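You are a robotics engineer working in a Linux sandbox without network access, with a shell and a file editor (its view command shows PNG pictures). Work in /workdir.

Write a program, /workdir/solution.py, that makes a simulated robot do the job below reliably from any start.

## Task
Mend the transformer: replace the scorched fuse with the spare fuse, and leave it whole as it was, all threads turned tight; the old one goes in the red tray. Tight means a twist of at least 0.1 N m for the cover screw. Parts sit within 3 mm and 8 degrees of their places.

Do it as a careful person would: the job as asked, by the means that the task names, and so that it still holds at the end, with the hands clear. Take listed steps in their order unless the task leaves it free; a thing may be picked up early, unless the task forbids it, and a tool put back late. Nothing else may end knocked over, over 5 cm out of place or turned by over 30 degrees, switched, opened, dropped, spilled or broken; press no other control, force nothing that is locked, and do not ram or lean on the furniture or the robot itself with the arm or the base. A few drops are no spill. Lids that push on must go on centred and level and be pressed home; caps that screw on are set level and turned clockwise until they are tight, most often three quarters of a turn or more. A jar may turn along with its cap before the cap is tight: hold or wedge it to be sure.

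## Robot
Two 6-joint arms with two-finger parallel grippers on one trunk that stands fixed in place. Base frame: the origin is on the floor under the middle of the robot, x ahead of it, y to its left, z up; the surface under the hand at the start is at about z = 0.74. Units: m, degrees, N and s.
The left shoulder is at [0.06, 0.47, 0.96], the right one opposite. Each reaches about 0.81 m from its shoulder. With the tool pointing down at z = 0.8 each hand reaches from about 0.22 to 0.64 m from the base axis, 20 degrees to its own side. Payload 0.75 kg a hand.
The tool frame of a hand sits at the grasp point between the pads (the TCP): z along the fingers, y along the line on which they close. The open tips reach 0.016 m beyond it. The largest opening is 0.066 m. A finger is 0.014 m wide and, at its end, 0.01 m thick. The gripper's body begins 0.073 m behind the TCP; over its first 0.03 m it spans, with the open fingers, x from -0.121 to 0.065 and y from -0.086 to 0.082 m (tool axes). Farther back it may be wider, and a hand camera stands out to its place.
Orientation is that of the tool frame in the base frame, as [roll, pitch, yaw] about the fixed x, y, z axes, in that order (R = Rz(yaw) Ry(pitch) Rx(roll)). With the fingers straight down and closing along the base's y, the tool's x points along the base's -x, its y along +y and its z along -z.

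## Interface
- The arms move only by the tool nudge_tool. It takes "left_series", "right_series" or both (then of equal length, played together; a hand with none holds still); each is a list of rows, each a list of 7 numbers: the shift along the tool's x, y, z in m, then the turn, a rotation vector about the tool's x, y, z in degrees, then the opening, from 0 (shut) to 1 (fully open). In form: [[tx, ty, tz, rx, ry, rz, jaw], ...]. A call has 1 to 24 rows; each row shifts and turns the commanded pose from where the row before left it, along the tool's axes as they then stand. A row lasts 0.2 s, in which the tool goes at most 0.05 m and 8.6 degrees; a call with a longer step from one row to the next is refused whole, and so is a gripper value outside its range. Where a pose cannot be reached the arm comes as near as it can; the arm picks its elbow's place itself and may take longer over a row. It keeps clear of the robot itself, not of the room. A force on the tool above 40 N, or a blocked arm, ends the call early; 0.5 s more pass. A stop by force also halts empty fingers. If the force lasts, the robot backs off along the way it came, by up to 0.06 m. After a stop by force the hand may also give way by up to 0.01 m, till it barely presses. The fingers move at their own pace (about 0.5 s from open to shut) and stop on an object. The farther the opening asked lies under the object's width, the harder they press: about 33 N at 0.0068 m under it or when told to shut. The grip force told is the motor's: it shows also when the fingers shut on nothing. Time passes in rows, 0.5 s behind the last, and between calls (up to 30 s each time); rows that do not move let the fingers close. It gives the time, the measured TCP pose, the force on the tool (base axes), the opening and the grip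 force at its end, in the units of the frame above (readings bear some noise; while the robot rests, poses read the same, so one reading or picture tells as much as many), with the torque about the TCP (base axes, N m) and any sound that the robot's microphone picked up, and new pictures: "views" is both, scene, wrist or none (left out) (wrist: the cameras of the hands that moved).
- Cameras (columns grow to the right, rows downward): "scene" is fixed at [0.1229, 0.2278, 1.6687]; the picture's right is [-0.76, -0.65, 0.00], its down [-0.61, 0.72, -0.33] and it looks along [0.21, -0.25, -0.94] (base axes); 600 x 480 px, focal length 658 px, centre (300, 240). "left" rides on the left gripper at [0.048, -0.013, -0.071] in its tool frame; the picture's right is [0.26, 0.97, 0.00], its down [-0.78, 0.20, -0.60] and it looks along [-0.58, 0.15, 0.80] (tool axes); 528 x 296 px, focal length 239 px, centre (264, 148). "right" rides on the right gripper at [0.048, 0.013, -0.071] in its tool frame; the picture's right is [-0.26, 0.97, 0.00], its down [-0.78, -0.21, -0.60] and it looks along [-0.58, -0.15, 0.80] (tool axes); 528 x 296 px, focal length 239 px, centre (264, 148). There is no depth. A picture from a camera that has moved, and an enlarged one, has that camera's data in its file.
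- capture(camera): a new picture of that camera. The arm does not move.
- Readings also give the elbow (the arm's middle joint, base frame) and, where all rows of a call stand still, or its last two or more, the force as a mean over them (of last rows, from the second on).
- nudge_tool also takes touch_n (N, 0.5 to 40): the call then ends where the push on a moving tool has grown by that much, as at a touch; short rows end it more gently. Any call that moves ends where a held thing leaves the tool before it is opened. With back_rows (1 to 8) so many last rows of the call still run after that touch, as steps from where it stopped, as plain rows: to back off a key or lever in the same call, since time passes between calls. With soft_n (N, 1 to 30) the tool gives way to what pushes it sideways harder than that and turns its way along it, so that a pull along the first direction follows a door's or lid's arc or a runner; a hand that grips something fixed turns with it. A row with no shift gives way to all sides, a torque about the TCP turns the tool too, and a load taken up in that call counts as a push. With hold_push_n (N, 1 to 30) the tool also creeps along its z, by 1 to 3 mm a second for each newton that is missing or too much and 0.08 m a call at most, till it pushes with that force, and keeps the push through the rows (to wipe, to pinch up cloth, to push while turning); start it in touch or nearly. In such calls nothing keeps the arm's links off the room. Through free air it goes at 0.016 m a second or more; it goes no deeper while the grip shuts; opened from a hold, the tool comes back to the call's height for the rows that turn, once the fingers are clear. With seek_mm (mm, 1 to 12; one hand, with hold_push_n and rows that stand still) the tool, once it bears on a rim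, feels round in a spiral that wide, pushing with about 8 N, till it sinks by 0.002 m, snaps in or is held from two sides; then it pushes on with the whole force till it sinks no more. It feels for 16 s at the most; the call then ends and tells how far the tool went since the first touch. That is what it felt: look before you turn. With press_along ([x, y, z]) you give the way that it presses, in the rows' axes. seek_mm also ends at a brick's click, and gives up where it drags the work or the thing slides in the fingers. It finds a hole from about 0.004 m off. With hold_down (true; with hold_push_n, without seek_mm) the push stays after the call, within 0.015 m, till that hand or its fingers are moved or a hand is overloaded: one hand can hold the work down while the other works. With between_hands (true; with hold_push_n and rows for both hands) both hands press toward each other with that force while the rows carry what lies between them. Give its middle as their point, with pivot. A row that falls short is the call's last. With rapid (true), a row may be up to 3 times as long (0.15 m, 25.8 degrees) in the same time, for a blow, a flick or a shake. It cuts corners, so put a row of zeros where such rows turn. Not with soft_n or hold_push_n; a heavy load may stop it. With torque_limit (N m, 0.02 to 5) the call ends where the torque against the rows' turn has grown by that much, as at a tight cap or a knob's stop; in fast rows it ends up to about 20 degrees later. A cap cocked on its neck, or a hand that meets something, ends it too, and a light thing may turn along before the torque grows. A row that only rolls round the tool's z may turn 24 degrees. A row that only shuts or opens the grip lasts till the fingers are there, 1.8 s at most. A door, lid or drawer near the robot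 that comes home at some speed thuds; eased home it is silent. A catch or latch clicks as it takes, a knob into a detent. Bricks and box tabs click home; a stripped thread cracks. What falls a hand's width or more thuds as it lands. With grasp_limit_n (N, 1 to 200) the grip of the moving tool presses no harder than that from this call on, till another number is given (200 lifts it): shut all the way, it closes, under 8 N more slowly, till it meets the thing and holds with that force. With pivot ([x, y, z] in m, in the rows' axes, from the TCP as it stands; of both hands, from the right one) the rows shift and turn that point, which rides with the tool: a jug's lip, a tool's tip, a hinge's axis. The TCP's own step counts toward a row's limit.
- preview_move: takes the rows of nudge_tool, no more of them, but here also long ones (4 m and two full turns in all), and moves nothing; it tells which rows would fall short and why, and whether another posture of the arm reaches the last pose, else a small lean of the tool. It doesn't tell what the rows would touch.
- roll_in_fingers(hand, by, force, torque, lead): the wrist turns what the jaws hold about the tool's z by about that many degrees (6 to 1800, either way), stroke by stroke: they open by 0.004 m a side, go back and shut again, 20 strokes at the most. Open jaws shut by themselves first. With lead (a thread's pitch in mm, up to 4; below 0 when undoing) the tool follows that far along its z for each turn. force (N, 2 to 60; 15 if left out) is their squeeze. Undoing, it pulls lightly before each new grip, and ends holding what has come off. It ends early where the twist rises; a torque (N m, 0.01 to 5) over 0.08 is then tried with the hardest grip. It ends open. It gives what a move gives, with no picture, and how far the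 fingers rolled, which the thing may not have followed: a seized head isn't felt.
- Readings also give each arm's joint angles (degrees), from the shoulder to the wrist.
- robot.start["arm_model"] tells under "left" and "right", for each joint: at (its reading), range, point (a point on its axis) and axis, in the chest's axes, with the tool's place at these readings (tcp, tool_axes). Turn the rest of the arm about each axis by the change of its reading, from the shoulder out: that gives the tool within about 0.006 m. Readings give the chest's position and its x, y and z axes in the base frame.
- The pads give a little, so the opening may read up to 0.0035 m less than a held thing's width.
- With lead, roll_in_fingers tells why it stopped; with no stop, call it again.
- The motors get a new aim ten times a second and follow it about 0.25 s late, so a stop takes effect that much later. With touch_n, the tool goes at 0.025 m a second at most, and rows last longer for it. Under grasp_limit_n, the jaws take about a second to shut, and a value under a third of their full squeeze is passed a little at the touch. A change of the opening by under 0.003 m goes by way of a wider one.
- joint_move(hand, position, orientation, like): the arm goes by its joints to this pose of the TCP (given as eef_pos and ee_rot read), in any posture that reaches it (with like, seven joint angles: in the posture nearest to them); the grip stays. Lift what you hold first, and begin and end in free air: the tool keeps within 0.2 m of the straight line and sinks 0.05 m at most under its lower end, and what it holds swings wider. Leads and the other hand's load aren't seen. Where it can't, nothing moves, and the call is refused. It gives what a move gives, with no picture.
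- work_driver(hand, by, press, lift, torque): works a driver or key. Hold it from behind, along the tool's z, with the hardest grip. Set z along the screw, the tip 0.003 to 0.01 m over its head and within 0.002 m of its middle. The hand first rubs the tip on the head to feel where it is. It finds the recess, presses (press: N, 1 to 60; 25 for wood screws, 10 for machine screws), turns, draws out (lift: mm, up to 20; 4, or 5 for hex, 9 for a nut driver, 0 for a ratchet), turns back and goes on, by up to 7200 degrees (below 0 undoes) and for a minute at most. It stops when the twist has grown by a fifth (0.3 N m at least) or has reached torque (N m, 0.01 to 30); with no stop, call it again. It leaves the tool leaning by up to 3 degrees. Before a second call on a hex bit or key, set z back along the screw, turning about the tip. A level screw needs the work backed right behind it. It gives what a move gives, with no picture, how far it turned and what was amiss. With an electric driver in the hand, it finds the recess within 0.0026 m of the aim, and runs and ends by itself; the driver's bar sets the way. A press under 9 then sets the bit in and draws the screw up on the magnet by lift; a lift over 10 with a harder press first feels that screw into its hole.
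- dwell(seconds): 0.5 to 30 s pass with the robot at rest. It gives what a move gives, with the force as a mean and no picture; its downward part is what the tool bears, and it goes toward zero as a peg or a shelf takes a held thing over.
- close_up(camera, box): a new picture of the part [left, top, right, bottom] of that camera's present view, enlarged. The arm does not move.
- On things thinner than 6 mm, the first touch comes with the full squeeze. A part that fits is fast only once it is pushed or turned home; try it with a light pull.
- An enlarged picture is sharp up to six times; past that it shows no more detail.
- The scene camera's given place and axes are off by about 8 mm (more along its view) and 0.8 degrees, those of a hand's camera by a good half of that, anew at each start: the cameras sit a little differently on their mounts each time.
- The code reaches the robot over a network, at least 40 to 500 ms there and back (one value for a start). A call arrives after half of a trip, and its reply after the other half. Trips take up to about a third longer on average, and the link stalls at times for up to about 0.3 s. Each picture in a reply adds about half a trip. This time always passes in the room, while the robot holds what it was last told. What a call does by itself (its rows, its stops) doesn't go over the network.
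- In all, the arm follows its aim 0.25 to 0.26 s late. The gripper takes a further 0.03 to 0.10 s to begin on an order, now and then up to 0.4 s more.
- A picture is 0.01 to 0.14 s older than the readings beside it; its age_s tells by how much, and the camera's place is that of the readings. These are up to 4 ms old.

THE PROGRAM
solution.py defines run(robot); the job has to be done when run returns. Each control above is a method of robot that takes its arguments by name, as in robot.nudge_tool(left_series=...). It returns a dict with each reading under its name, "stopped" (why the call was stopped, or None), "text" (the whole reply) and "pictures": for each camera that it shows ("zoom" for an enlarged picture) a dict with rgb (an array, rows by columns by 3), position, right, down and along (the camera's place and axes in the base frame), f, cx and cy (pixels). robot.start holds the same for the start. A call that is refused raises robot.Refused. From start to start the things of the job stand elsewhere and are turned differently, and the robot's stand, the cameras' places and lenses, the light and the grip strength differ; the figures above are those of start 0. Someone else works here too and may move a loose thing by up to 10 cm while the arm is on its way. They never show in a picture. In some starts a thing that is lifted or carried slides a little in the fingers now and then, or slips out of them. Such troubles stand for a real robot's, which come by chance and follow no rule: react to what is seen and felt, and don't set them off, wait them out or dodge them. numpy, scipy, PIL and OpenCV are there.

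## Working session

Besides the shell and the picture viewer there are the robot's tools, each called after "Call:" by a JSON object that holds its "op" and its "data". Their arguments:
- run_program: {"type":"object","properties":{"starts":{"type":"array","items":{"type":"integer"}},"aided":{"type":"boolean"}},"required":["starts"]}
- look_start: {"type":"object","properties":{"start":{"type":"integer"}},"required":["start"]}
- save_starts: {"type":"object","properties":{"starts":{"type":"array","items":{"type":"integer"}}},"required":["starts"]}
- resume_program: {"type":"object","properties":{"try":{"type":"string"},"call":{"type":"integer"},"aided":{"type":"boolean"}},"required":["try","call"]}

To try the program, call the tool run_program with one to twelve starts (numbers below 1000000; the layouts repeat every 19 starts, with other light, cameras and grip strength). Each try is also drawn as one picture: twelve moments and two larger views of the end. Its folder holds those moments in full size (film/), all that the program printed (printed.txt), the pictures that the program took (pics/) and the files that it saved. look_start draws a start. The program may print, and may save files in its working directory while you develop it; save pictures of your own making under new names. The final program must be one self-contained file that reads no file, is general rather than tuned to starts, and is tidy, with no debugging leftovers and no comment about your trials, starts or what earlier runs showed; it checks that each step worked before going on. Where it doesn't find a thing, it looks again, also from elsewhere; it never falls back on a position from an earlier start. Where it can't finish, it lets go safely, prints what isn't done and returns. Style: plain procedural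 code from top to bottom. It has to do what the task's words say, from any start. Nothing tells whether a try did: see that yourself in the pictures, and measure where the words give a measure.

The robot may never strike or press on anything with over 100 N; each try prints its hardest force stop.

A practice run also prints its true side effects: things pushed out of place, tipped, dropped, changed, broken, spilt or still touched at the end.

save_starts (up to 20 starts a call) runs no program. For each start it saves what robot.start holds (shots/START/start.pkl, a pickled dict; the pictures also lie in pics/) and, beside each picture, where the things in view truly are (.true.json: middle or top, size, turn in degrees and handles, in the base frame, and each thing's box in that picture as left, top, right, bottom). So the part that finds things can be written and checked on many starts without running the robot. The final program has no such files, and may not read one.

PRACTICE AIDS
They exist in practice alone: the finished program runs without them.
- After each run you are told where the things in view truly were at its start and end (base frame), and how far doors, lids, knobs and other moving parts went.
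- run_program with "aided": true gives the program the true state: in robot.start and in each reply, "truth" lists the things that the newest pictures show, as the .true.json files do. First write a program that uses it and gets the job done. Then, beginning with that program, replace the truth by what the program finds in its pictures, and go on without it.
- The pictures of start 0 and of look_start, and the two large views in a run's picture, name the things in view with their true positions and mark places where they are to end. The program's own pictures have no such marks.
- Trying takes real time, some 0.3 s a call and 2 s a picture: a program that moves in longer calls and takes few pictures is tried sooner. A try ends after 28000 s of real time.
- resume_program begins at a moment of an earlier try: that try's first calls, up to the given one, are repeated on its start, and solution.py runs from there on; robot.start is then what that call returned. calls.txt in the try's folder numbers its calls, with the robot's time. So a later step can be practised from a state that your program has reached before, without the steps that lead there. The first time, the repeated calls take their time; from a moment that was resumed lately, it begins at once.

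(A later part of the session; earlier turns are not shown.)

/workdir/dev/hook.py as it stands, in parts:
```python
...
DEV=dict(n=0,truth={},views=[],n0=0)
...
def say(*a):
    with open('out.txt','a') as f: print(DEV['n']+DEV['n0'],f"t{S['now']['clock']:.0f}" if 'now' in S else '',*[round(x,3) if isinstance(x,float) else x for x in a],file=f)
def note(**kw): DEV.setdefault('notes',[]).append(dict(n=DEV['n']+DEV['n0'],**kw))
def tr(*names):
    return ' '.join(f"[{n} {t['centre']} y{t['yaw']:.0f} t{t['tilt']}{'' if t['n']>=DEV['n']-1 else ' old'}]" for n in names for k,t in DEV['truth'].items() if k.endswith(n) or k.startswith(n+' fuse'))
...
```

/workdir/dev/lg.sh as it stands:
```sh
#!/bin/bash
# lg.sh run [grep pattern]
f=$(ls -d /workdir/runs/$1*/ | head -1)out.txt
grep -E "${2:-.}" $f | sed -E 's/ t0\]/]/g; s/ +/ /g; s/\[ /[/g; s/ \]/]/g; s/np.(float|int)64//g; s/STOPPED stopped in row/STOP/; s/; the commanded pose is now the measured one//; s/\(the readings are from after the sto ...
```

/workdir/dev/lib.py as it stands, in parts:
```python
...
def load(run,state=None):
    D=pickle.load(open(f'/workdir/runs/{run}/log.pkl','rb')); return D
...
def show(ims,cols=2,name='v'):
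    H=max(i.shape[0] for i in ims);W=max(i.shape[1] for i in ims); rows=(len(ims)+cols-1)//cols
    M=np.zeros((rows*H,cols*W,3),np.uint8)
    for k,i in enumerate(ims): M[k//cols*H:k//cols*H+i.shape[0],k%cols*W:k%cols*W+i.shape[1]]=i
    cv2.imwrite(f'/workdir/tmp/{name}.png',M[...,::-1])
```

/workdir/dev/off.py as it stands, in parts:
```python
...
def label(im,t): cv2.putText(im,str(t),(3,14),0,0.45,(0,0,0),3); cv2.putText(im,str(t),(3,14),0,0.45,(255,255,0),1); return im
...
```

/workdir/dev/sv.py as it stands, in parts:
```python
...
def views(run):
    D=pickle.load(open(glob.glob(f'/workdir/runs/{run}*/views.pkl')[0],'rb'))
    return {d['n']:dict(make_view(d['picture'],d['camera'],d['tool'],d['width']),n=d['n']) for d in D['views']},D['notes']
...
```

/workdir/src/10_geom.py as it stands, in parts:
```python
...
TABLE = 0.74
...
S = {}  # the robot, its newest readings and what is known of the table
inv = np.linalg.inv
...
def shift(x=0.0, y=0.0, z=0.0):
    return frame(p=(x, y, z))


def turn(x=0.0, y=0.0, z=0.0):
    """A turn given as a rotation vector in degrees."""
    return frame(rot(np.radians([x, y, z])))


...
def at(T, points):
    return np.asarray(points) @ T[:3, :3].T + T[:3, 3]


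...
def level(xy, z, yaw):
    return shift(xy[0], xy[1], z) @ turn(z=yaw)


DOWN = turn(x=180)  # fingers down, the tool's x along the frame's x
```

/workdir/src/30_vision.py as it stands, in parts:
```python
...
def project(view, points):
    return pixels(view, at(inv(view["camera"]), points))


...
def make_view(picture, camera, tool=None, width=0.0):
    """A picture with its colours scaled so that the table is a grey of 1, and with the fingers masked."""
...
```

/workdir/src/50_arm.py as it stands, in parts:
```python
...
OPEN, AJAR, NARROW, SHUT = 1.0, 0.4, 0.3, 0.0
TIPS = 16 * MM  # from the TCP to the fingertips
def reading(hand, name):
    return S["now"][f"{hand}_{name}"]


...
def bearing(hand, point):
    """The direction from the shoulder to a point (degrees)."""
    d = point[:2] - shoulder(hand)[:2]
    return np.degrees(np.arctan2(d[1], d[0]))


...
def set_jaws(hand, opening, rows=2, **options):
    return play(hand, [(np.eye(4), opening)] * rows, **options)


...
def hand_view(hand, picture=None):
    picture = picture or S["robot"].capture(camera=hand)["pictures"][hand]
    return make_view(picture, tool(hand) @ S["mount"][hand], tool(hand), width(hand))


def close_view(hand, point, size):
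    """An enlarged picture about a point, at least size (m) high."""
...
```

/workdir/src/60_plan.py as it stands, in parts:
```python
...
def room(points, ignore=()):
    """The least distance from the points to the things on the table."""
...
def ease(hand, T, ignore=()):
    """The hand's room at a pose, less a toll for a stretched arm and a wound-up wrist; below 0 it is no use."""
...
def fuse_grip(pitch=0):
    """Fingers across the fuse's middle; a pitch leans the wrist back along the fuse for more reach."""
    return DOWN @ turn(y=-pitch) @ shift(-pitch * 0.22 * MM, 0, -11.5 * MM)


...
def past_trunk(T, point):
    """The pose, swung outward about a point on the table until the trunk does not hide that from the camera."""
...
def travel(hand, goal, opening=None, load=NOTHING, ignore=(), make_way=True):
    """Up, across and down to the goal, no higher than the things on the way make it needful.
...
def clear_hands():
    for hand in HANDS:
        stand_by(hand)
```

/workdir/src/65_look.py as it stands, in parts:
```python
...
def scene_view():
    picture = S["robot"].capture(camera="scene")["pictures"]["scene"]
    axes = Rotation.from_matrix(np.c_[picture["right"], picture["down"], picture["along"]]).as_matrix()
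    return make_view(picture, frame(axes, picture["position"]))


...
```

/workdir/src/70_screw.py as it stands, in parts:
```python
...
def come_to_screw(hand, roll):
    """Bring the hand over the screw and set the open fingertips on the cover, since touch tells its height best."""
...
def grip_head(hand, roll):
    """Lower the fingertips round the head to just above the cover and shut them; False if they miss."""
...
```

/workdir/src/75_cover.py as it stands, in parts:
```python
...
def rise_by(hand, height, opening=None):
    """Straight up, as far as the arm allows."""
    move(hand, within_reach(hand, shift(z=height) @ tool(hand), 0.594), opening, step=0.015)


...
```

View /workdir/tmp/v1.png

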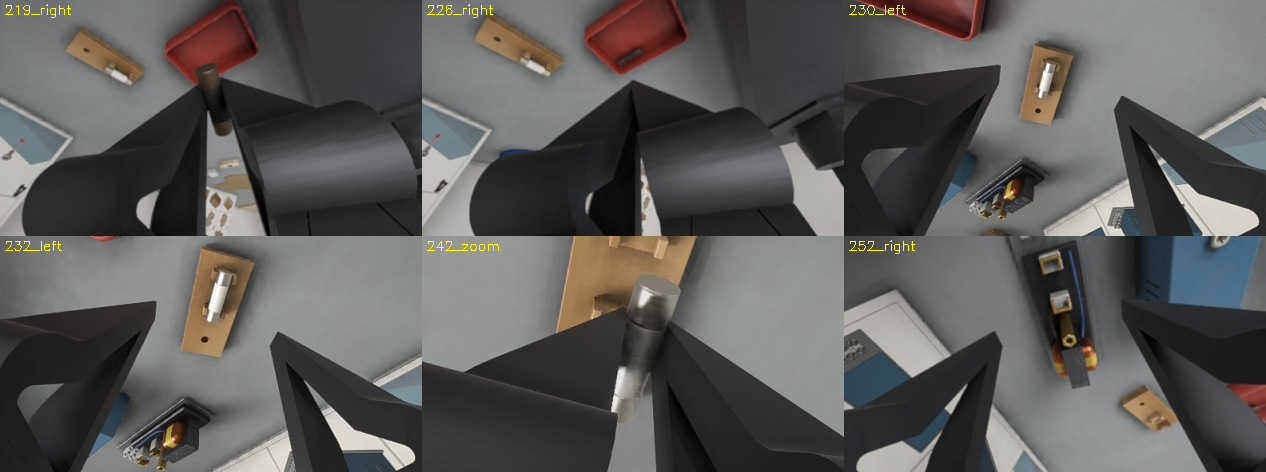

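View /workdir/tmp/v.png

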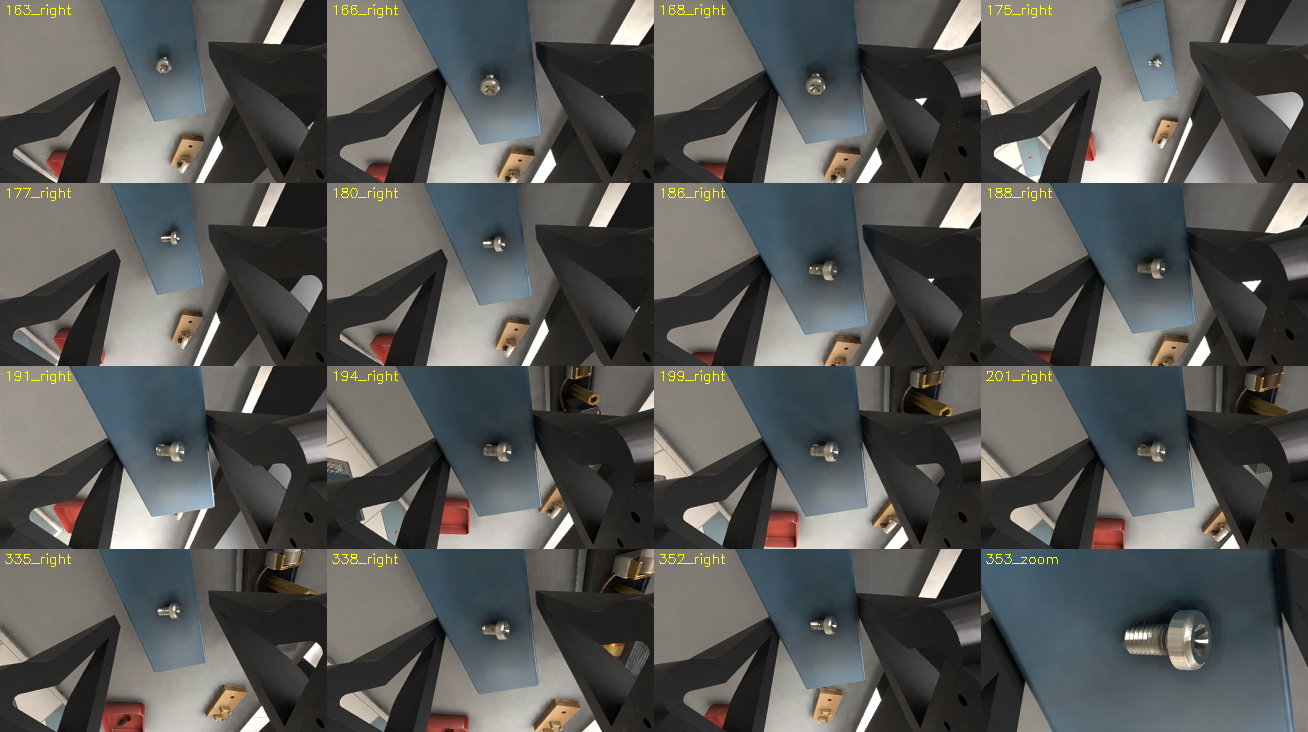

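```bash
cd /workdir; cat mk.sh; cat dev/main.py; cat dev/g8.py; cat dev/sv.py; cat dev/sub.py; for r in $(ls -d runs/*start39 runs/*start49); do echo $r; grep -h TROUBLE $r/out.txt | tail -1 | cut -c1-330; done
```

```text
#!/bin/bash
cd /workdir; cat src/[1-9]*.py dev/hook.py "$@" > solution.py; python3 -m pyflakes solution.py 2>/dev/null | grep -v -e redefinition -e 'imported but' | head; python3 -c "import ast;ast.parse(open('/workdir/solution.py').read())"
_run=run
@spied
def run(robot):
    import traceback
    try: _run(robot)
    except Exception as e:
        say('EXC',' < '.join(f'{f.name}:{f.lineno}' for f in traceback.extract_tb(e.__traceback__)[::-1]),repr(e)); print('EXC',repr(e))
_ls=loosen_screw
def loosen_screw(hand):
    _ls(hand)
    if DEV.get('once') is None: DEV['once']=1; S['facing']+=22 if S['facing']%2>1 else -22
"sv.py run cols scale [n ...] : draw noted fits on the views"
exec(open('/workdir/dev/off.py').read())
def views(run):
    D=pickle.load(open(glob.glob(f'/workdir/runs/{run}*/views.pkl')[0],'rb'))
    return {d['n']:dict(make_view(d['picture'],d['camera'],d['tool'],d['width']),n=d['n']) for d in D['views']},D['notes']
if __name__=='__main__':
    V,N=views(sys.argv[1]); s=float(sys.argv[3]); want=[int(a) for a in sys.argv[4:]] or list(V); ims=[]
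    for n in want:
        v=V[n]; im=cv2.resize(v['rgb'],None,fx=s,fy=s,interpolation=cv2.INTER_CUBIC)
        for t in N:
            if t['n']==n and 'model' in t: draw(v,t['X'],eval(t['model']) if isinstance(t['model'],str) else t['model'],s,im)
        ims.append(label(im,n))
    show(ims,int(sys.argv[2]))
def sub(p,a,b,n=1):
    p='/workdir/src/'+p+'.py'; s=open(p).read(); assert s.count(a)>=1,(p,a); open(p,'w').write(s.replace(a,b) if n==0 else s.replace(a,b,n))
def cut(p,a,b,new):
    p='/workdir/src/'+p+'.py'; s=open(p).read(); i=s.index(a); j=s.index(b,i+1) if b else len(s); open(p,'w').write(s[:i]+new+s[j:])
runs/038_start39
333 t476 TROUBLE close_transformer the cover cannot be put down [cover [0.303, -0.146, 0.788] y-11 t19] [base [0.312, -0.037, 0.768] y-15 t0] [screw [0.312, -0.147, 0.809] y128 t19] [spare [0.335, -0.043, 0.772] y165 t51] [scorched [0.433, 0.117, 0.749] y62 t12 old] [tray [0.44, 0.13, 0.752] y-90 t0]
runs/039_start39
462 t594 TROUBLE close_transformer the cover slipped out of the fingers [cover [0.248, -0.199, 0.768] y52 t179] [base [0.313, -0.039, 0.768] y-14 t0] [screw [0.309, -0.081, 0.744] y30 t76] [spare [0.336, -0.044, 0.772] y166 t19] [scorched [0.446, 0.119, 0.749] y62 t12 old] [tray [0.44, 0.13, 0.752] y-90 t0]
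runs/040_start49
564 t726 TROUBLE close_transformer the cover screw is not to be seen [cover [0.451, -0.096, 0.79] y-116 t0] [base [0.445, -0.108, 0.768] y-117 t0] [screw [0.41, -0.079, 0.748] y-161 t180] [spare [0.434, -0.129, 0.772] y-117 t30] [scorched [0.328, -0.055, 0.749] y-121 t12] [tray [0.321, -0.056, 0.752] y91 t0]
```

```bash
cd /workdir; cat dev/hook.py | cut -c1-260; cat dev/off.py | cut -c1-220; dev/lg.sh 039_start39 TROUBLE 260 | head -4; grep -h -c . runs/05[01]*/printed.txt | head -0; grep -l "cover slipped" runs/04[0-9]*/printed.txt runs/05*/printed.txt | wc -l; ls -d runs/04[0-9]* runs/05* | wc -l
```

```text
import pickle, time
np.set_printoptions(precision=2,suppress=True,linewidth=200)
K=np.array([1e3,1e3,1e3,57.3,57.3,57.3])
DEV=dict(n=0,truth={},views=[],n0=0)
class Spy:
    def __init__(s,r):
        s.r=r; s.start=r.start; s.Refused=r.Refused; s.see(r.start)
    def see(s,x):
        for t in x.get('truth',[]):
            if 'centre' in t: DEV['truth'][t['name']]=dict(t,n=DEV['n'])
    def __getattr__(s,k):
        f=getattr(s.r,k)
        def g(**kw):
            x=f(**kw)
            if k!='preview_move': DEV['n']+=1
            s.see(x); return x
        return g
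_make_view=make_view
def make_view(picture,camera,tool=None,width=0.0):
    v=_make_view(picture,camera,tool,width); v['n']=DEV['n']+DEV['n0']
    if tool is not None or picture['rgb'].shape[0]==480: DEV['views'].append(dict(n=v['n'],picture={k:picture[k] for k in('rgb','f','cx','cy')},camera=camera,tool=tool,width=width))
    return v
def say(*a):
    with open('out.txt','a') as f: print(DEV['n']+DEV['n0'],f"t{S['now']['clock']:.0f}" if 'now' in S else '',*[round(x,3) if isinstance(x,float) else x for x in a],file=f)
def note(**kw): DEV.setdefault('notes',[]).append(dict(n=DEV['n']+DEV['n0'],**kw))
def tr(*names):
    return ' '.join(f"[{n} {t['centre']} y{t['yaw']:.0f} t{t['tilt']}{'' if t['n']>=DEV['n']-1 else ' old'}]" for n in names for k,t in DEV['truth'].items() if k.endswith(n) or k.startswith(n+' fuse'))
def st(h): return f"F={reading(h,'force')} Tz={reading(h,'ft_torque')[2]} w={width(h)*1e3:.1f} {' '.join(S.get('sounds',[]))}"
def off(A,B): return (untwist(inv(A)@B)*K).round(1)
def mark(name,**kw):
    pickle.dump(dict(S={k:v for k,v in S.items() if k not in('robot','now')},n=DEV['n']+DEV['n0'],**kw),open(f'state_{name}.pkl','wb')); say('MARK',name)
def resume(robot,run,name):
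    D=pickle.load(open(f'/workdir/runs/{run}/state_{name}.pkl','rb')); S.update(D['S']); S['robot']=robot; S['now']=robot.start; DEV['n0']=D['n']; return D
def dump(): pickle.dump(dict(views=DEV['views'],notes=DEV.get('notes',[])),open('views.pkl','wb'))
def spied(f):
    def g(robot):
        try: f(Spy(robot))
        finally: dump()
    return g
def shorts(hand):
    for l in S['now']['text'].split('\n'):
        if 'out of reach' in l: say('SHORT',hand,l[l.find('can:')+4:][:150],reading(hand,'joint angles'),reading(hand,'eef_pos'))
import sys,glob,os,pickle,time
for f in sorted(glob.glob('/workdir/src/[1-8]*.py')): exec(compile(open(f).read(),f,'exec'))
np.set_printoptions(precision=2,suppress=True,linewidth=200)
K=np.array([1e3,1e3,1e3,57.3,57.3,57.3])
def tool_of(st,h): return frame(Rotation.from_euler('xyz',st[h+'_ee_rot'],degrees=True).as_matrix(),st[h+'_eef_pos'])
def scene_cam(p): return frame(Rotation.from_matrix(np.c_[p['right'],p['down'],p['along']]).as_matrix(),p['position'])
def survey_data(run):
    D=pickle.load(open(f'/workdir/runs/{run}/log.pkl','rb')); T=pickle.load(open(f'/workdir/runs/{run}/truth.pkl','rb')); st=D['start']
    cam={h:calibrate([st['pictures'][h]]+[l['reply']['pictures'][h] for l in D['log'][:4] if h in l['reply'].get('pictures',{})],h,st[h+'_gripper_width'])[0] for h in HANDS}
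    V=[]
    for i,l in enumerate([dict(reply=st,state=st,tag='start')]+D['log']):
        for k,p in l['reply'].get('pictures',{}).items():
            if k=='scene': v=make_view(p,scene_cam(p))
            else:
                h=l['tag'] if k=='zoom' else k; t=tool_of(l['state'],h); v=make_view(p,t@cam[h],t,l['state'][h+'_gripper_width'])
            v['tag']=l['tag']; v['kind']=k; v['i']=i; V.append(v)
    return T,V
RUNS=sorted([os.path.basename(r) for r in glob.glob('/workdir/runs/01[567]_*')],key=lambda r:int(r.split('start')[1]))
def draw(v,X,model,s=2,im=None):
    if im is None: im=cv2.resize(v['rgb'],None,fx=s,fy=s,interpolation=cv2.INTER_CUBIC)
    P,N,E=contours(v,X,model)
    for u,e in zip(project(v,at(X,P)),E): cv2.circle(im,tuple(np.round(((u+0.5)*s-0.5)*16).astype(int)),12,(255,0,255) if e[0] else (0,255,0) if e[1] else (0,255,255),-1,cv2.LINE_AA,4)
    return im
def rect(v,X,xr,yr,z,s=8,axes='xy',grid=True):
    gx,gy=np.meshgrid(np.arange(xr[0],xr[1],1/s),np.arange(yr[1],yr[0],-1/s))
    P={'xy':np.dstack([gx,gy,0*gx+z]),'xz':np.dstack([gx,0*gx+z,gy]),'yz':np.dstack([0*gx+z,gx,gy])}[axes]/1e3
    u=project(v,at(X,P)).astype(np.float32)
    im=cv2.remap(v['rgb'],u[...,0],u[...,1],cv2.INTER_CUBIC)
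    if not grid: return im
    for x in range(int(np.ceil(xr[0]/5))*5,xr[1],5):
        for y in range(int(np.ceil(yr[0]/5))*5,yr[1],5):
            cv2.circle(im,(int((x-xr[0])*s),int((yr[1]-y)*s)),1,(0,255,0) if x%10==0 and y%10==0 else (0,160,255),-1)
        if x%10==0: cv2.putText(im,str(x),(int((x-xr[0])*s)-6,10),0,0.35,(0,255,0))
    for y in range(int(np.ceil(yr[0]/10))*10,yr[1],10): cv2.putText(im,str(y),(0,int((yr[1]-y)*s)+4),0,0.35,(0,255,0))
    return im
def label(im,t): cv2.putText(im,str(t),(3,14),0,0.45,(0,0,0),3); cv2.putText(im,str(t),(3,14),0,0.45,(255,255,0),1); return im
def show(ims,cols=2,name='v'):
    H=max(i.shape[0] for i in ims);W=max(i.shape[1] for i in ims); rows=(len(ims)+cols-1)//cols
    M=np.zeros((rows*H,cols*W,3),np.uint8)
    for k,i in enumerate(ims): M[k//cols*H:k//cols*H+i.shape[0],k%cols*W:k%cols*W+i.shape[1]]=i
    cv2.imwrite(f'/workdir/tmp/{name}.png',M[...,::-1])
def say(*a): pass
def note(**k): pass
def off(A,B): return (untwist(inv(A)@B)*K).round(1)
194 t288 TROUBLE fit_spare the fingers missed the spare fuse [cover [.298, -.137, .767] y-12] [base [.311, -.038, .768] y-13] [screw [.299, -.136, .791] y101] [spare [.319, .115, .764] y-97 t9] [scorched [.446, .119, .749] y62 t12] [tray [.44, .13, .752] y-90]
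295 t406 TROUBLE close_transformer the cover slipped out of the fingers [cover [.299, -.097, .769] y-16 t85] [base [.313, -.039, .768] y-14] [screw [.309, -.065, .759] y-66 t154] [spare [.336, -.045, .772] y166 t19] [scorched [.446, .119, .749] y62 t12 old] [t
331 t440 TROUBLE close_transformer the cover meets something on its way down [cover [.305, -.026, .824] y-14 t96] [base [.313, -.039, .768] y-14] [screw [.309, -.081, .744] y30 t76] [spare [.336, -.045, .772] y166 t19] [scorched [.446, .119, .749] y62 t12 old]
382 t496 TROUBLE close_transformer the cover meets something on its way down [cover [.303, -.031, .824] y-15 t91] [base [.313, -.039, .768] y-14] [screw [.309, -.081, .744] y30 t76] [spare [.336, -.044, .772] y166 t19] [scorched [.446, .119, .749] y62 t12 old]
8
72
```

```bash
cd /workdir; python3 - <<'EOF'
import json,glob
f=sorted(glob.glob('shots/*/pics/*scene*.true.json'))[0]
d=json.load(open(f)); d=d if isinstance(d,list) else d.get('things',d)
for t in d:
    if 'screw' in t['name'] and 'driver' not in t['name']: print(t)
import pickle
st=pickle.load(open(sorted(glob.glob('shots/*/start.pkl'))[0],'rb')); print(st['arm_model']['right']['range'])
EOF
cp runs/052_start108/pics/353_zoom.png tmp/v.png; sed -n 1,30p src/80_fuse.py | grep -c . ; grep -n "def " src/65_look.py | head -20 | tr '\n' ' ' | cut -c1-300
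```

```text
{'name': 'cover screw', 'centre': [0.262, 0.002, 0.796], 'size': [0.011, 0.011, 0.016], 'yaw': -103.0, 'tilt': 0, 'foot_top_z': [0.788, 0.804], 'box': [327, 275, 334, 284]}
[[-175.0, 175.0], [-104.0, 70.0], [0.0, 0.0], [2.0, 178.0], [-175.0, 175.0], [-105.0, 126.0], [-175.0, 175.0]]
23
3:def scene_view(): 9:def remember(name, X): 22:def recognise(name, views): 43:def overview(x, z, pitch, ys): 66:def survey(names): 76:def approach(hand, name, grip): 89:def pinpoint(hand, name, model, radius, view=None, square_up=False, heave=4 * MM): 97:def look_at_tray(hand): 110:def tray_filled(
```

```bash
cd /workdir; cat > dev/g9.py <<'EOF'
_park=park_cover
def lose(hand):
    rng=np.random.default_rng(int(1e4*abs(reading(hand,'eef_pos')[0]))+DEV.get('seed',0))
    rise=S['rise']; S['rise']=0.0
    roll=0
    for _ in range(3):
        come_to_screw(hand,roll)
        if grip_head(hand,roll): break
        set_jaws(hand,AJAR); rise_by(hand,0.03)
    rise_by(hand,0.04); S['rise']=rise
    base,cover=S['place']['base'],S['place']['cover']
    if rng.random()<0.3:
        p=at(cover,[rng.choice([-1,1])*rng.uniform(.012,.03),0,0.0]); h=0.002+0.012
    else:
        for _ in range(3000):
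            p=np.r_[base[:2,3]+rng.uniform(-.11,.11,2),TABLE]
            T=level(p[:2],TABLE+TIPS+0.03,bearing(hand,p)+180)@DOWN
            if 0.025<room(p[None])<0.06 and ease(hand,T)>0.005 and p[0]>0.24: break
        h=rng.choice([0.016,0.035])
    a=rng.uniform(0,6.28)
    T=level(p[:2],p[2]+TIPS+h,bearing(hand,p)+180)@DOWN@turn(9*np.cos(a),9*np.sin(a))
    if p[2]>TABLE+.01: T=T@turn(9*np.cos(a),9*np.sin(a))
    travel(hand,T,ignore=['cover'] if p[2]>TABLE+.01 else []); set_jaws(hand,AJAR,4); rise_by(hand,0.05,OPEN); hand_view(hand)
    say('LOST',p,h,tr('screw','cover','base'))
def park_cover(hand):
    _park(hand)
    if not DEV.get('lost'):
        DEV['lost']=1; lose(hand)
EOF
cat > dev/g10.py <<'EOF'
_park2=park_cover
def park_cover(hand):
    _park2(hand)
    clear_hands(); v=scene_view()
    mid=(S['place']['base'][:3,3]+S['place']['cover'][:3,3])/2
    u=np.clip(project(v,mid),[125,100],[475,380]).round().astype(int)
    p=S['robot'].close_up(camera='scene',box=[int(u[0]-125),int(u[1]-100),int(u[0]+125),int(u[1]+100)])['pictures']['zoom']
    z=make_view(p,v['camera']); DEV['views'].append(dict(n=DEV['n'],picture={k:p[k] for k in('rgb','f','cx','cy')},camera=v['camera'],tool=None,width=0))
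    t=[t for k,t in DEV['truth'].items() if k=='cover screw'][0]; c=np.array(t['centre'])
    note(truth=t,place=dict(S['place'])); say('SAMPLE',tr('screw'),p['rgb'].shape)
    X=level(c[:2],c[2],bearing(hand,c)+180)
    travel(hand,past_trunk(shift(z=0.1)@X@fuse_grip()@shift(x=0.04),c),OPEN); hand_view(hand); close_view(hand,c,0.08); note(place=dict(S['place']))
    travel(hand,shift(z=0.045)@X@fuse_grip(),AJAR); hand_view(hand); close_view(hand,c,0.06)
    X=X@turn(z=60)
    travel(hand,shift(z=0.045)@X@fuse_grip(),AJAR); close_view(hand,c,0.06)
    raise KeyError('done')
EOF
./mk.sh dev/g9.py dev/g10.py dev/main.py
```

```text
(no output)
```

Call:
{"op": "run_program", "data": {"starts": [19,20,21,22,23,24,25,26,27,28], "aided": true}}

```text
start 19: the program ran to its end; ended at 321 s after 183 calls; force stops 0; side effects: none; picture: runs/053_start19/film.png
truly, at the start (base frame, m): transformer base middle [0.259, -0.012, 0.768], turned -103.0 degrees; blue transformer cover middle [0.262, 0.002, 0.772], turned -103.0 degrees; spare fuse middle [0.212, 0.216, 0.764], turned -86.0 degrees; cover screw middle [0.262, 0.002, 0.796], turned -103.0 degrees; red tray top [0.369, -0.012, 0.744], turned 95.0 degrees; orange screwdriver middle [0.416, -0.214, 0.85], turned -70.0 degrees; wooden tool stand middle [0.414, -0.21, 0.773], turned -65.0 degrees; red tray middle [0.369, -0.012, 0.752], turned 95.0 degrees; wooden fuse rest middle [0.214, 0.198, 0.751], turned -86.0 degrees; transformer leaflet middle [0.616, 0.048, 0.873], turned -91.0 degrees
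truly, at the end (base frame, m): transformer base middle [0.26, -0.016, 0.768], turned -103.0 degrees; blue transformer cover middle [0.349, 0.223, 0.767], turned -87.0 degrees; spare fuse middle [0.212, 0.216, 0.764], turned -86.0 degrees; cover screw middle [0.354, 0.101, 0.744], turned 26.0 degrees; scorched fuse middle [0.255, -0.038, 0.772], turned -103.0 degrees; red tray top [0.369, -0.012, 0.744], turned 95.0 degrees; red tray middle [0.369, -0.012, 0.752], turned 95.0 degrees; wooden fuse rest middle [0.214, 0.198, 0.751], turned -86.0 degrees; transformer leaflet middle [0.616, 0.048, 0.873], turned -91.0 degrees; orange screwdriver middle [0.416, -0.214, 0.85], turned -70.0 degrees; wooden tool stand middle [0.414, -0.21, 0.773], turned -65.0 degrees
EXC KeyError('done')

start 20: the program ran to its end; ended at 303 s after 179 calls; force stops 0; side effects: none; picture: runs/053_start20/film.png
truly, at the start (base frame, m): transformer base middle [0.313, -0.034, 0.768], turned -12.0 degrees; blue transformer cover middle [0.299, -0.031, 0.772], turned -12.0 degrees; spare fuse middle [0.318, 0.114, 0.764], turned -97.0 degrees; cover screw middle [0.299, -0.031, 0.796], turned -12.0 degrees; red tray top [0.44, 0.13, 0.744], turned -90.0 degrees; orange screwdriver middle [0.471, -0.287, 0.85], turned -90.0 degrees; wooden fuse rest middle [0.317, 0.096, 0.751], turned -97.0 degrees; red tray middle [0.44, 0.13, 0.752], turned -90.0 degrees; wooden tool stand middle [0.471, -0.282, 0.773], turned -84.0 degrees; transformer leaflet middle [0.701, -0.035, 0.873], turned -82.0 degrees
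truly, at the end (base frame, m): transformer base middle [0.312, -0.034, 0.768], turned -12.0 degrees; blue transformer cover middle [0.309, -0.137, 0.767], turned -12.0 degrees; spare fuse middle [0.318, 0.114, 0.764], turned -97.0 degrees; cover screw middle [0.242, 0.052, 0.748], turned 131.0 degrees; scorched fuse middle [0.335, -0.039, 0.772], turned -12.0 degrees; red tray top [0.44, 0.13, 0.744], turned -90.0 degrees; wooden fuse rest middle [0.317, 0.096, 0.751], turned -97.0 degrees; red tray middle [0.44, 0.13, 0.752], turned -90.0 degrees; wooden tool stand middle [0.471, -0.282, 0.773], turned -84.0 degrees; orange screwdriver middle [0.471, -0.287, 0.85], turned -90.0 degrees
EXC KeyError('done')

start 21: the program ran to its end; ended at 645 s after 342 calls; force stops 0; side effects: none; picture: runs/053_start21/film.png
truly, at the start (base frame, m): transformer base middle [0.3, -0.183, 0.768], turned -86.0 degrees; blue transformer cover middle [0.299, -0.169, 0.772], turned -86.0 degrees; spare fuse middle [0.225, 0.092, 0.764], turned -90.0 degrees; cover screw middle [0.299, -0.169, 0.796], turned -86.0 degrees; red tray top [0.357, -0.023, 0.744], turned -18.0 degrees; red tray middle [0.357, -0.023, 0.752], turned -18.0 degrees; orange screwdriver middle [0.432, -0.26, 0.85], turned -77.0 degrees; wooden fuse rest middle [0.225, 0.074, 0.751], turned -90.0 degrees; wooden tool stand middle [0.431, -0.255, 0.773], turned -71.0 degrees; transformer leaflet middle [0.662, -0.046, 0.873], turned -88.0 degrees
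truly, at the end (base frame, m): transformer base middle [0.305, -0.187, 0.768], turned -82.0 degrees; blue transformer cover middle [0.29, -0.355, 0.767], turned -79.0 degrees; spare fuse middle [0.225, 0.092, 0.764], turned -90.0 degrees; cover screw middle [0.403, -0.193, 0.744], turned -104.0 degrees; scorched fuse middle [0.308, -0.209, 0.772], turned -82.0 degrees; red tray top [0.357, -0.023, 0.744], turned -18.0 degrees; wooden tool stand middle [0.431, -0.255, 0.773], turned -71.0 degrees; orange screwdriver middle [0.432, -0.26, 0.85], turned -77.0 degrees; red tray middle [0.357, -0.023, 0.752], turned -18.0 degrees; wooden fuse rest middle [0.225, 0.074, 0.751], turned -90.0 degrees; transformer leaflet middle [0.662, -0.046, 0.873], turned -88.0 degrees
open_transformer: the cover cannot be put down
EXC KeyError('done')

start 22: the program ran to its end; ended at 311 s after 182 calls; force stops 0; side effects: none; picture: runs/053_start22/film.png
truly, at the start (base frame, m): transformer base middle [0.349, -0.131, 0.768], turned -126.0 degrees; blue transformer cover middle [0.357, -0.12, 0.772], turned -126.0 degrees; spare fuse middle [0.291, 0.144, 0.764], turned -82.0 degrees; cover screw middle [0.357, -0.12, 0.796], turned -126.0 degrees; red tray top [0.392, 0.099, 0.744], turned -173.0 degrees; orange screwdriver middle [0.461, -0.312, 0.85], turned -128.0 degrees; red tray middle [0.392, 0.099, 0.752], turned -173.0 degrees; wooden fuse rest middle [0.294, 0.127, 0.751], turned -82.0 degrees; wooden tool stand middle [0.465, -0.307, 0.773], turned -122.0 degrees; transformer leaflet middle [0.66, -0.127, 0.873], turned -97.0 degrees
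truly, at the end (base frame, m): transformer base middle [0.344, -0.133, 0.768], turned -127.0 degrees; blue transformer cover middle [0.302, -0.309, 0.767], turned -113.0 degrees; spare fuse middle [0.291, 0.144, 0.764], turned -82.0 degrees; cover screw middle [0.305, -0.295, 0.799], turned -9.0 degrees; scorched fuse middle [0.33, -0.152, 0.772], turned -127.0 degrees; red tray top [0.392, 0.099, 0.744], turned -173.0 degrees; orange screwdriver middle [0.461, -0.312, 0.85], turned -128.0 degrees; wooden tool stand middle [0.465, -0.307, 0.773], turned -122.0 degrees; transformer leaflet middle [0.66, -0.127, 0.873], turned -97.0 degrees; wooden fuse rest middle [0.294, 0.127, 0.751], turned -82.0 degrees; red tray middle [0.392, 0.099, 0.752], turned -173.0 degrees; cream cord switch middle [0.47, 0.6, 0.748], turned -20.0 degrees
EXC KeyError('done')

start 23: the program ran to its end; ended at 304 s after 183 calls; force stops 0; side effects: none; picture: runs/053_start23/film.png
truly, at the start (base frame, m): transformer base middle [0.333, -0.075, 0.768], turned -119.0 degrees; blue transformer cover middle [0.34, -0.063, 0.772], turned -119.0 degrees; spare fuse middle [0.277, 0.166, 0.764], turned -92.0 degrees; cover screw middle [0.34, -0.063, 0.796], turned -119.0 degrees; red tray top [0.44, 0.13, 0.744], turned -90.0 degrees; orange screwdriver middle [0.452, -0.318, 0.85], turned -123.0 degrees; wooden tool stand middle [0.455, -0.314, 0.773], turned -117.0 degrees; wooden fuse rest middle [0.277, 0.148, 0.751], turned -92.0 degrees; red tray middle [0.44, 0.13, 0.752], turned -90.0 degrees; transformer leaflet middle [0.71, -0.021, 0.873], turned -105.0 degrees
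truly, at the end (base frame, m): transformer base middle [0.332, -0.075, 0.768], turned -119.0 degrees; blue transformer cover middle [0.423, -0.121, 0.767], turned -118.0 degrees; spare fuse middle [0.277, 0.166, 0.764], turned -92.0 degrees; cover screw middle [0.426, -0.084, 0.799], turned 101.0 degrees; scorched fuse middle [0.321, -0.095, 0.772], turned -119.0 degrees; red tray top [0.44, 0.13, 0.744], turned -90.0 degrees; red tray middle [0.44, 0.13, 0.752], turned -90.0 degrees; wooden tool stand middle [0.455, -0.314, 0.773], turned -117.0 degrees; transformer leaflet middle [0.71, -0.021, 0.873], turned -105.0 degrees; wooden fuse rest middle [0.277, 0.148, 0.751], turned -92.0 degrees
EXC KeyError('done')

start 24: the program ran to its end; ended at 407 s after 214 calls; force stops 0; side effects: none; picture: runs/053_start24/film.png
truly, at the start (base frame, m): transformer base middle [0.529, -0.142, 0.768], turned -79.0 degrees; blue transformer cover middle [0.526, -0.128, 0.772], turned -79.0 degrees; spare fuse middle [0.369, 0.029, 0.764], turned -69.0 degrees; cover screw middle [0.526, -0.128, 0.796], turned -79.0 degrees; red tray top [0.54, 0.08, 0.744], turned -90.0 degrees; orange screwdriver middle [0.43, -0.324, 0.85], turned -134.0 degrees; wooden fuse rest middle [0.376, 0.013, 0.751], turned -69.0 degrees; wooden tool stand middle [0.433, -0.32, 0.773], turned -128.0 degrees; red tray middle [0.54, 0.08, 0.752], turned -90.0 degrees
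truly, at the end (base frame, m): transformer base middle [0.53, -0.141, 0.768], turned -79.0 degrees; blue transformer cover middle [0.427, -0.166, 0.767], turned -79.0 degrees; spare fuse middle [0.369, 0.029, 0.764], turned -69.0 degrees; cover screw middle [0.451, -0.084, 0.744], turned -12.0 degrees; scorched fuse middle [0.534, -0.164, 0.772], turned -79.0 degrees; red tray top [0.54, 0.08, 0.744], turned -90.0 degrees; wooden fuse rest middle [0.376, 0.013, 0.751], turned -69.0 degrees; red tray middle [0.54, 0.08, 0.752], turned -90.0 degrees; wooden tool stand middle [0.433, -0.32, 0.773], turned -128.0 degrees; orange screwdriver middle [0.43, -0.324, 0.85], turned -134.0 degrees; transformer leaflet middle [0.792, -0.016, 0.873], turned -89.0 degrees
truly, parts that move: brown mailer right inner wall turns from 90 (shut) to 0 (open) degrees: 0 at the start, 0 to 0 on the way, 0 at the end; brown mailer right front ear turns from 90 (shut) to 0 (open) degrees: -0 at the start, -0 to -0 on the way, -0 at the end; brown mailer right outer wall turns from 90 (shut) to 0 (open) degrees: -0 at the start, -0 to -0 on the way, -0 at the end
find_things: cannot find the rest
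EXC KeyError('done')

start 25: the program ran to its end; ended at 417 s after 232 calls; force stops 0; side effects: none; picture: runs/053_start25/film.png
truly, at the start (base frame, m): transformer base middle [0.356, -0.281, 0.768], turned -75.0 degrees; blue transformer cover middle [0.353, -0.268, 0.772], turned -75.0 degrees; spare fuse middle [0.402, 0.047, 0.764], turned -105.0 degrees; cover screw middle [0.353, -0.268, 0.796], turned -75.0 degrees; red tray top [0.451, -0.096, 0.744], turned -19.0 degrees; wooden fuse rest middle [0.398, 0.03, 0.751], turned -105.0 degrees; orange screwdriver middle [0.506, -0.328, 0.85], turned -71.0 degrees; red tray middle [0.451, -0.096, 0.752], turned -19.0 degrees; wooden tool stand middle [0.504, -0.323, 0.773], turned -65.0 degrees
truly, at the end (base frame, m): transformer base middle [0.357, -0.284, 0.768], turned -76.0 degrees; blue transformer cover middle [0.335, -0.45, 0.767], turned -91.0 degrees; spare fuse middle [0.402, 0.047, 0.764], turned -105.0 degrees; cover screw middle [0.304, -0.266, 0.748], turned 117.0 degrees; scorched fuse middle [0.363, -0.306, 0.772], turned -76.0 degrees; red tray top [0.451, -0.096, 0.744], turned -19.0 degrees; wooden tool stand middle [0.504, -0.323, 0.773], turned -65.0 degrees; orange screwdriver middle [0.506, -0.328, 0.85], turned -71.0 degrees; red tray middle [0.451, -0.096, 0.752], turned -19.0 degrees; wooden fuse rest middle [0.398, 0.03, 0.751], turned -105.0 degrees; transformer leaflet middle [0.709, -0.164, 0.873], turned -83.0 degrees; brown mailer right inner wall middle [0.395, 0.581, 0.741], turned to 0.0 degrees (shut 90.0, open 0.0); brown mailer right wall top middle [0.395, 0.62, 0.741], turned to 0.0 degrees (shut 90.0, open 0.0); brown mailer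 right front ear middle [0.298, 0.672, 0.741], turned to -0.0 degrees (shut 90.0, open 0.0)
truly, parts that move: brown mailer right inner wall turns from 90 (shut) to 0 (open) degrees: 0 at the start, 0 to 0 on the way, 0 at the end; brown mailer right wall top turns from 90 (shut) to 0 (open) degrees: 0 at the start, 0 to 0 on the way, 0 at the end; brown mailer right front ear turns from 90 (shut) to 0 (open) degrees: -0 at the start, -0 to -0 on the way, -0 at the end
EXC KeyError('done')

start 26: the program ran to its end; ended at 314 s after 182 calls; force stops 0; side effects: none; picture: runs/053_start26/film.png
truly, at the start (base frame, m): transformer base middle [0.514, -0.155, 0.768], turned -154.0 degrees; blue transformer cover middle [0.526, -0.149, 0.772], turned -154.0 degrees; spare fuse middle [0.437, 0.012, 0.764], turned -83.0 degrees; cover screw middle [0.526, -0.149, 0.796], turned -154.0 degrees; scorched fuse middle [0.493, -0.165, 0.772], turned -154.0 degrees; red tray top [0.54, 0.03, 0.744], turned -90.0 degrees; orange screwdriver middle [0.41, -0.33, 0.85], turned -101.0 degrees; wooden tool stand middle [0.411, -0.325, 0.773], turned -95.0 degrees; wooden fuse rest middle [0.44, -0.005, 0.751], turned -83.0 degrees; red tray middle [0.54, 0.03, 0.752], turned -90.0 degrees; transformer leaflet middle [0.793, -0.083, 0.873], turned -94.0 degrees
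truly, at the end (base frame, m): transformer base middle [0.513, -0.154, 0.768], turned -154.0 degrees; blue transformer cover middle [0.564, -0.275, 0.767], turned -125.0 degrees; spare fuse middle [0.437, 0.012, 0.764], turned -83.0 degrees; cover screw middle [0.558, -0.287, 0.799], turned -88.0 degrees; scorched fuse middle [0.493, -0.164, 0.772], turned -154.0 degrees; red tray top [0.54, 0.03, 0.744], turned -90.0 degrees; wooden tool stand middle [0.411, -0.325, 0.773], turned -95.0 degrees; transformer leaflet middle [0.793, -0.083, 0.873], turned -94.0 degrees; wooden fuse rest middle [0.44, -0.005, 0.751], turned -83.0 degrees; red tray middle [0.54, 0.03, 0.752], turned -90.0 degrees
EXC KeyError('done')

start 27: the program ran to its end; ended at 315 s after 177 calls; force stops 0; side effects: none; picture: runs/053_start27/film.png
truly, at the start (base frame, m): transformer base middle [0.295, -0.054, 0.768], turned -95.0 degrees; blue transformer cover middle [0.296, -0.04, 0.772], turned -95.0 degrees; spare fuse middle [0.425, 0.104, 0.764], turned -76.0 degrees; cover screw middle [0.296, -0.04, 0.796], turned -95.0 degrees; red tray top [0.412, -0.072, 0.744], turned 70.0 degrees; orange screwdriver middle [0.376, -0.316, 0.85], turned -84.0 degrees; wooden tool stand middle [0.375, -0.311, 0.773], turned -78.0 degrees; red tray middle [0.412, -0.072, 0.752], turned 70.0 degrees; wooden fuse rest middle [0.43, 0.087, 0.751], turned -76.0 degrees; transformer leaflet middle [0.74, -0.047, 0.873], turned -85.0 degrees
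truly, at the end (base frame, m): transformer base middle [0.296, -0.053, 0.768], turned -95.0 degrees; blue transformer cover middle [0.332, -0.187, 0.767], turned -19.0 degrees; spare fuse middle [0.425, 0.104, 0.764], turned -76.0 degrees; cover screw middle [0.254, -0.101, 0.744], turned 178.0 degrees; scorched fuse middle [0.294, -0.075, 0.772], turned -95.0 degrees; red tray top [0.412, -0.072, 0.744], turned 70.0 degrees; red tray middle [0.412, -0.072, 0.752], turned 70.0 degrees; wooden tool stand middle [0.375, -0.311, 0.773], turned -78.0 degrees; orange screwdriver middle [0.376, -0.316, 0.85], turned -84.0 degrees; wooden fuse rest middle [0.43, 0.087, 0.751], turned -76.0 degrees
EXC KeyError('done')

start 28: the program ran to its end; ended at 293 s after 181 calls; force stops 0; side effects: none; picture: runs/053_start28/film.png
truly, at the start (base frame, m): transformer base middle [0.314, -0.186, 0.768], turned -79.0 degrees; blue transformer cover middle [0.312, -0.172, 0.772], turned -79.0 degrees; spare fuse middle [0.265, 0.098, 0.764], turned -105.0 degrees; cover screw middle [0.312, -0.172, 0.796], turned -79.0 degrees; red tray top [0.404, 0.005, 0.744], turned -35.0 degrees; orange screwdriver middle [0.291, -0.383, 0.85], turned -68.0 degrees; wooden tool stand middle [0.289, -0.378, 0.773], turned -62.0 degrees; red tray middle [0.404, 0.005, 0.752], turned -35.0 degrees; wooden fuse rest middle [0.261, 0.08, 0.751], turned -105.0 degrees; transformer leaflet middle [0.659, -0.128, 0.873], turned -82.0 degrees
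truly, at the end (base frame, m): transformer base middle [0.314, -0.186, 0.768], turned -78.0 degrees; blue transformer cover middle [0.421, -0.254, 0.767], turned -94.0 degrees; spare fuse middle [0.265, 0.098, 0.764], turned -105.0 degrees; cover screw middle [0.423, -0.268, 0.799], turned -8.0 degrees; scorched fuse middle [0.319, -0.208, 0.772], turned -78.0 degrees; red tray top [0.404, 0.005, 0.744], turned -35.0 degrees; wooden tool stand middle [0.289, -0.378, 0.773], turned -62.0 degrees; transformer leaflet middle [0.659, -0.128, 0.873], turned -82.0 degrees; red tray middle [0.404, 0.005, 0.752], turned -35.0 degrees; wooden fuse rest middle [0.261, 0.08, 0.751], turned -105.0 degrees
EXC KeyError('done')
```

```bash
cd /workdir; cat > dev/sd.py <<'EOF'
exec(open('/workdir/dev/sv.py').read().split("if __name__")[0])
def samples(prefix='053'):
    out=[]
    for r in sorted(glob.glob(f'/workdir/runs/{prefix}_*')):
        V,N=views(os.path.basename(r)); t=[n for n in N if 'truth' in n][0]
        ks=[k for k in V if k>=t['n']]
        out.append(dict(run=r[-2:],truth=t['truth'],place=t['place'],scene=V[ks[0]],near=V[ks[1]],zoom=V[ks[2]],low=V[ks[3]],z1=V[ks[4]],z2=V[ks[5]]))
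    return out
def crop(v,c,half,size=130):
    u=project(v,np.array(c)); h=half*v['f']/at(inv(v['camera']),c)[2]
    M=np.array([[size/2/h,0,size/2-u[0]*size/2/h],[0,size/2/h,size/2-u[1]*size/2/h]])
    return cv2.warpAffine(v['rgb'],M,(size,size),flags=cv2.INTER_CUBIC)
if __name__=='__main__':
    D=samples(); ims=[]
    for key,half in (('scene',.03),('near',.03),('zoom',.03),('z1',.022),('z2',.022)):
        for d in D: ims.append(label(crop(d[key],d['truth']['centre'],half),d['run']+key))
    show(ims,10)
    print([(d['run'],d['truth']['tilt']) for d in D], D[0]['scene']['f'],D[0]['scene']['rgb'].shape)
EOF
python3 dev/sd.py
```

```text
[('19', 76), ('20', 0), ('21', 0), ('22', 76), ('23', 76), ('24', 76), ('25', 0), ('26', 76), ('27', 76), ('28', 76)] 1582.5 (480, 600, 3)
```

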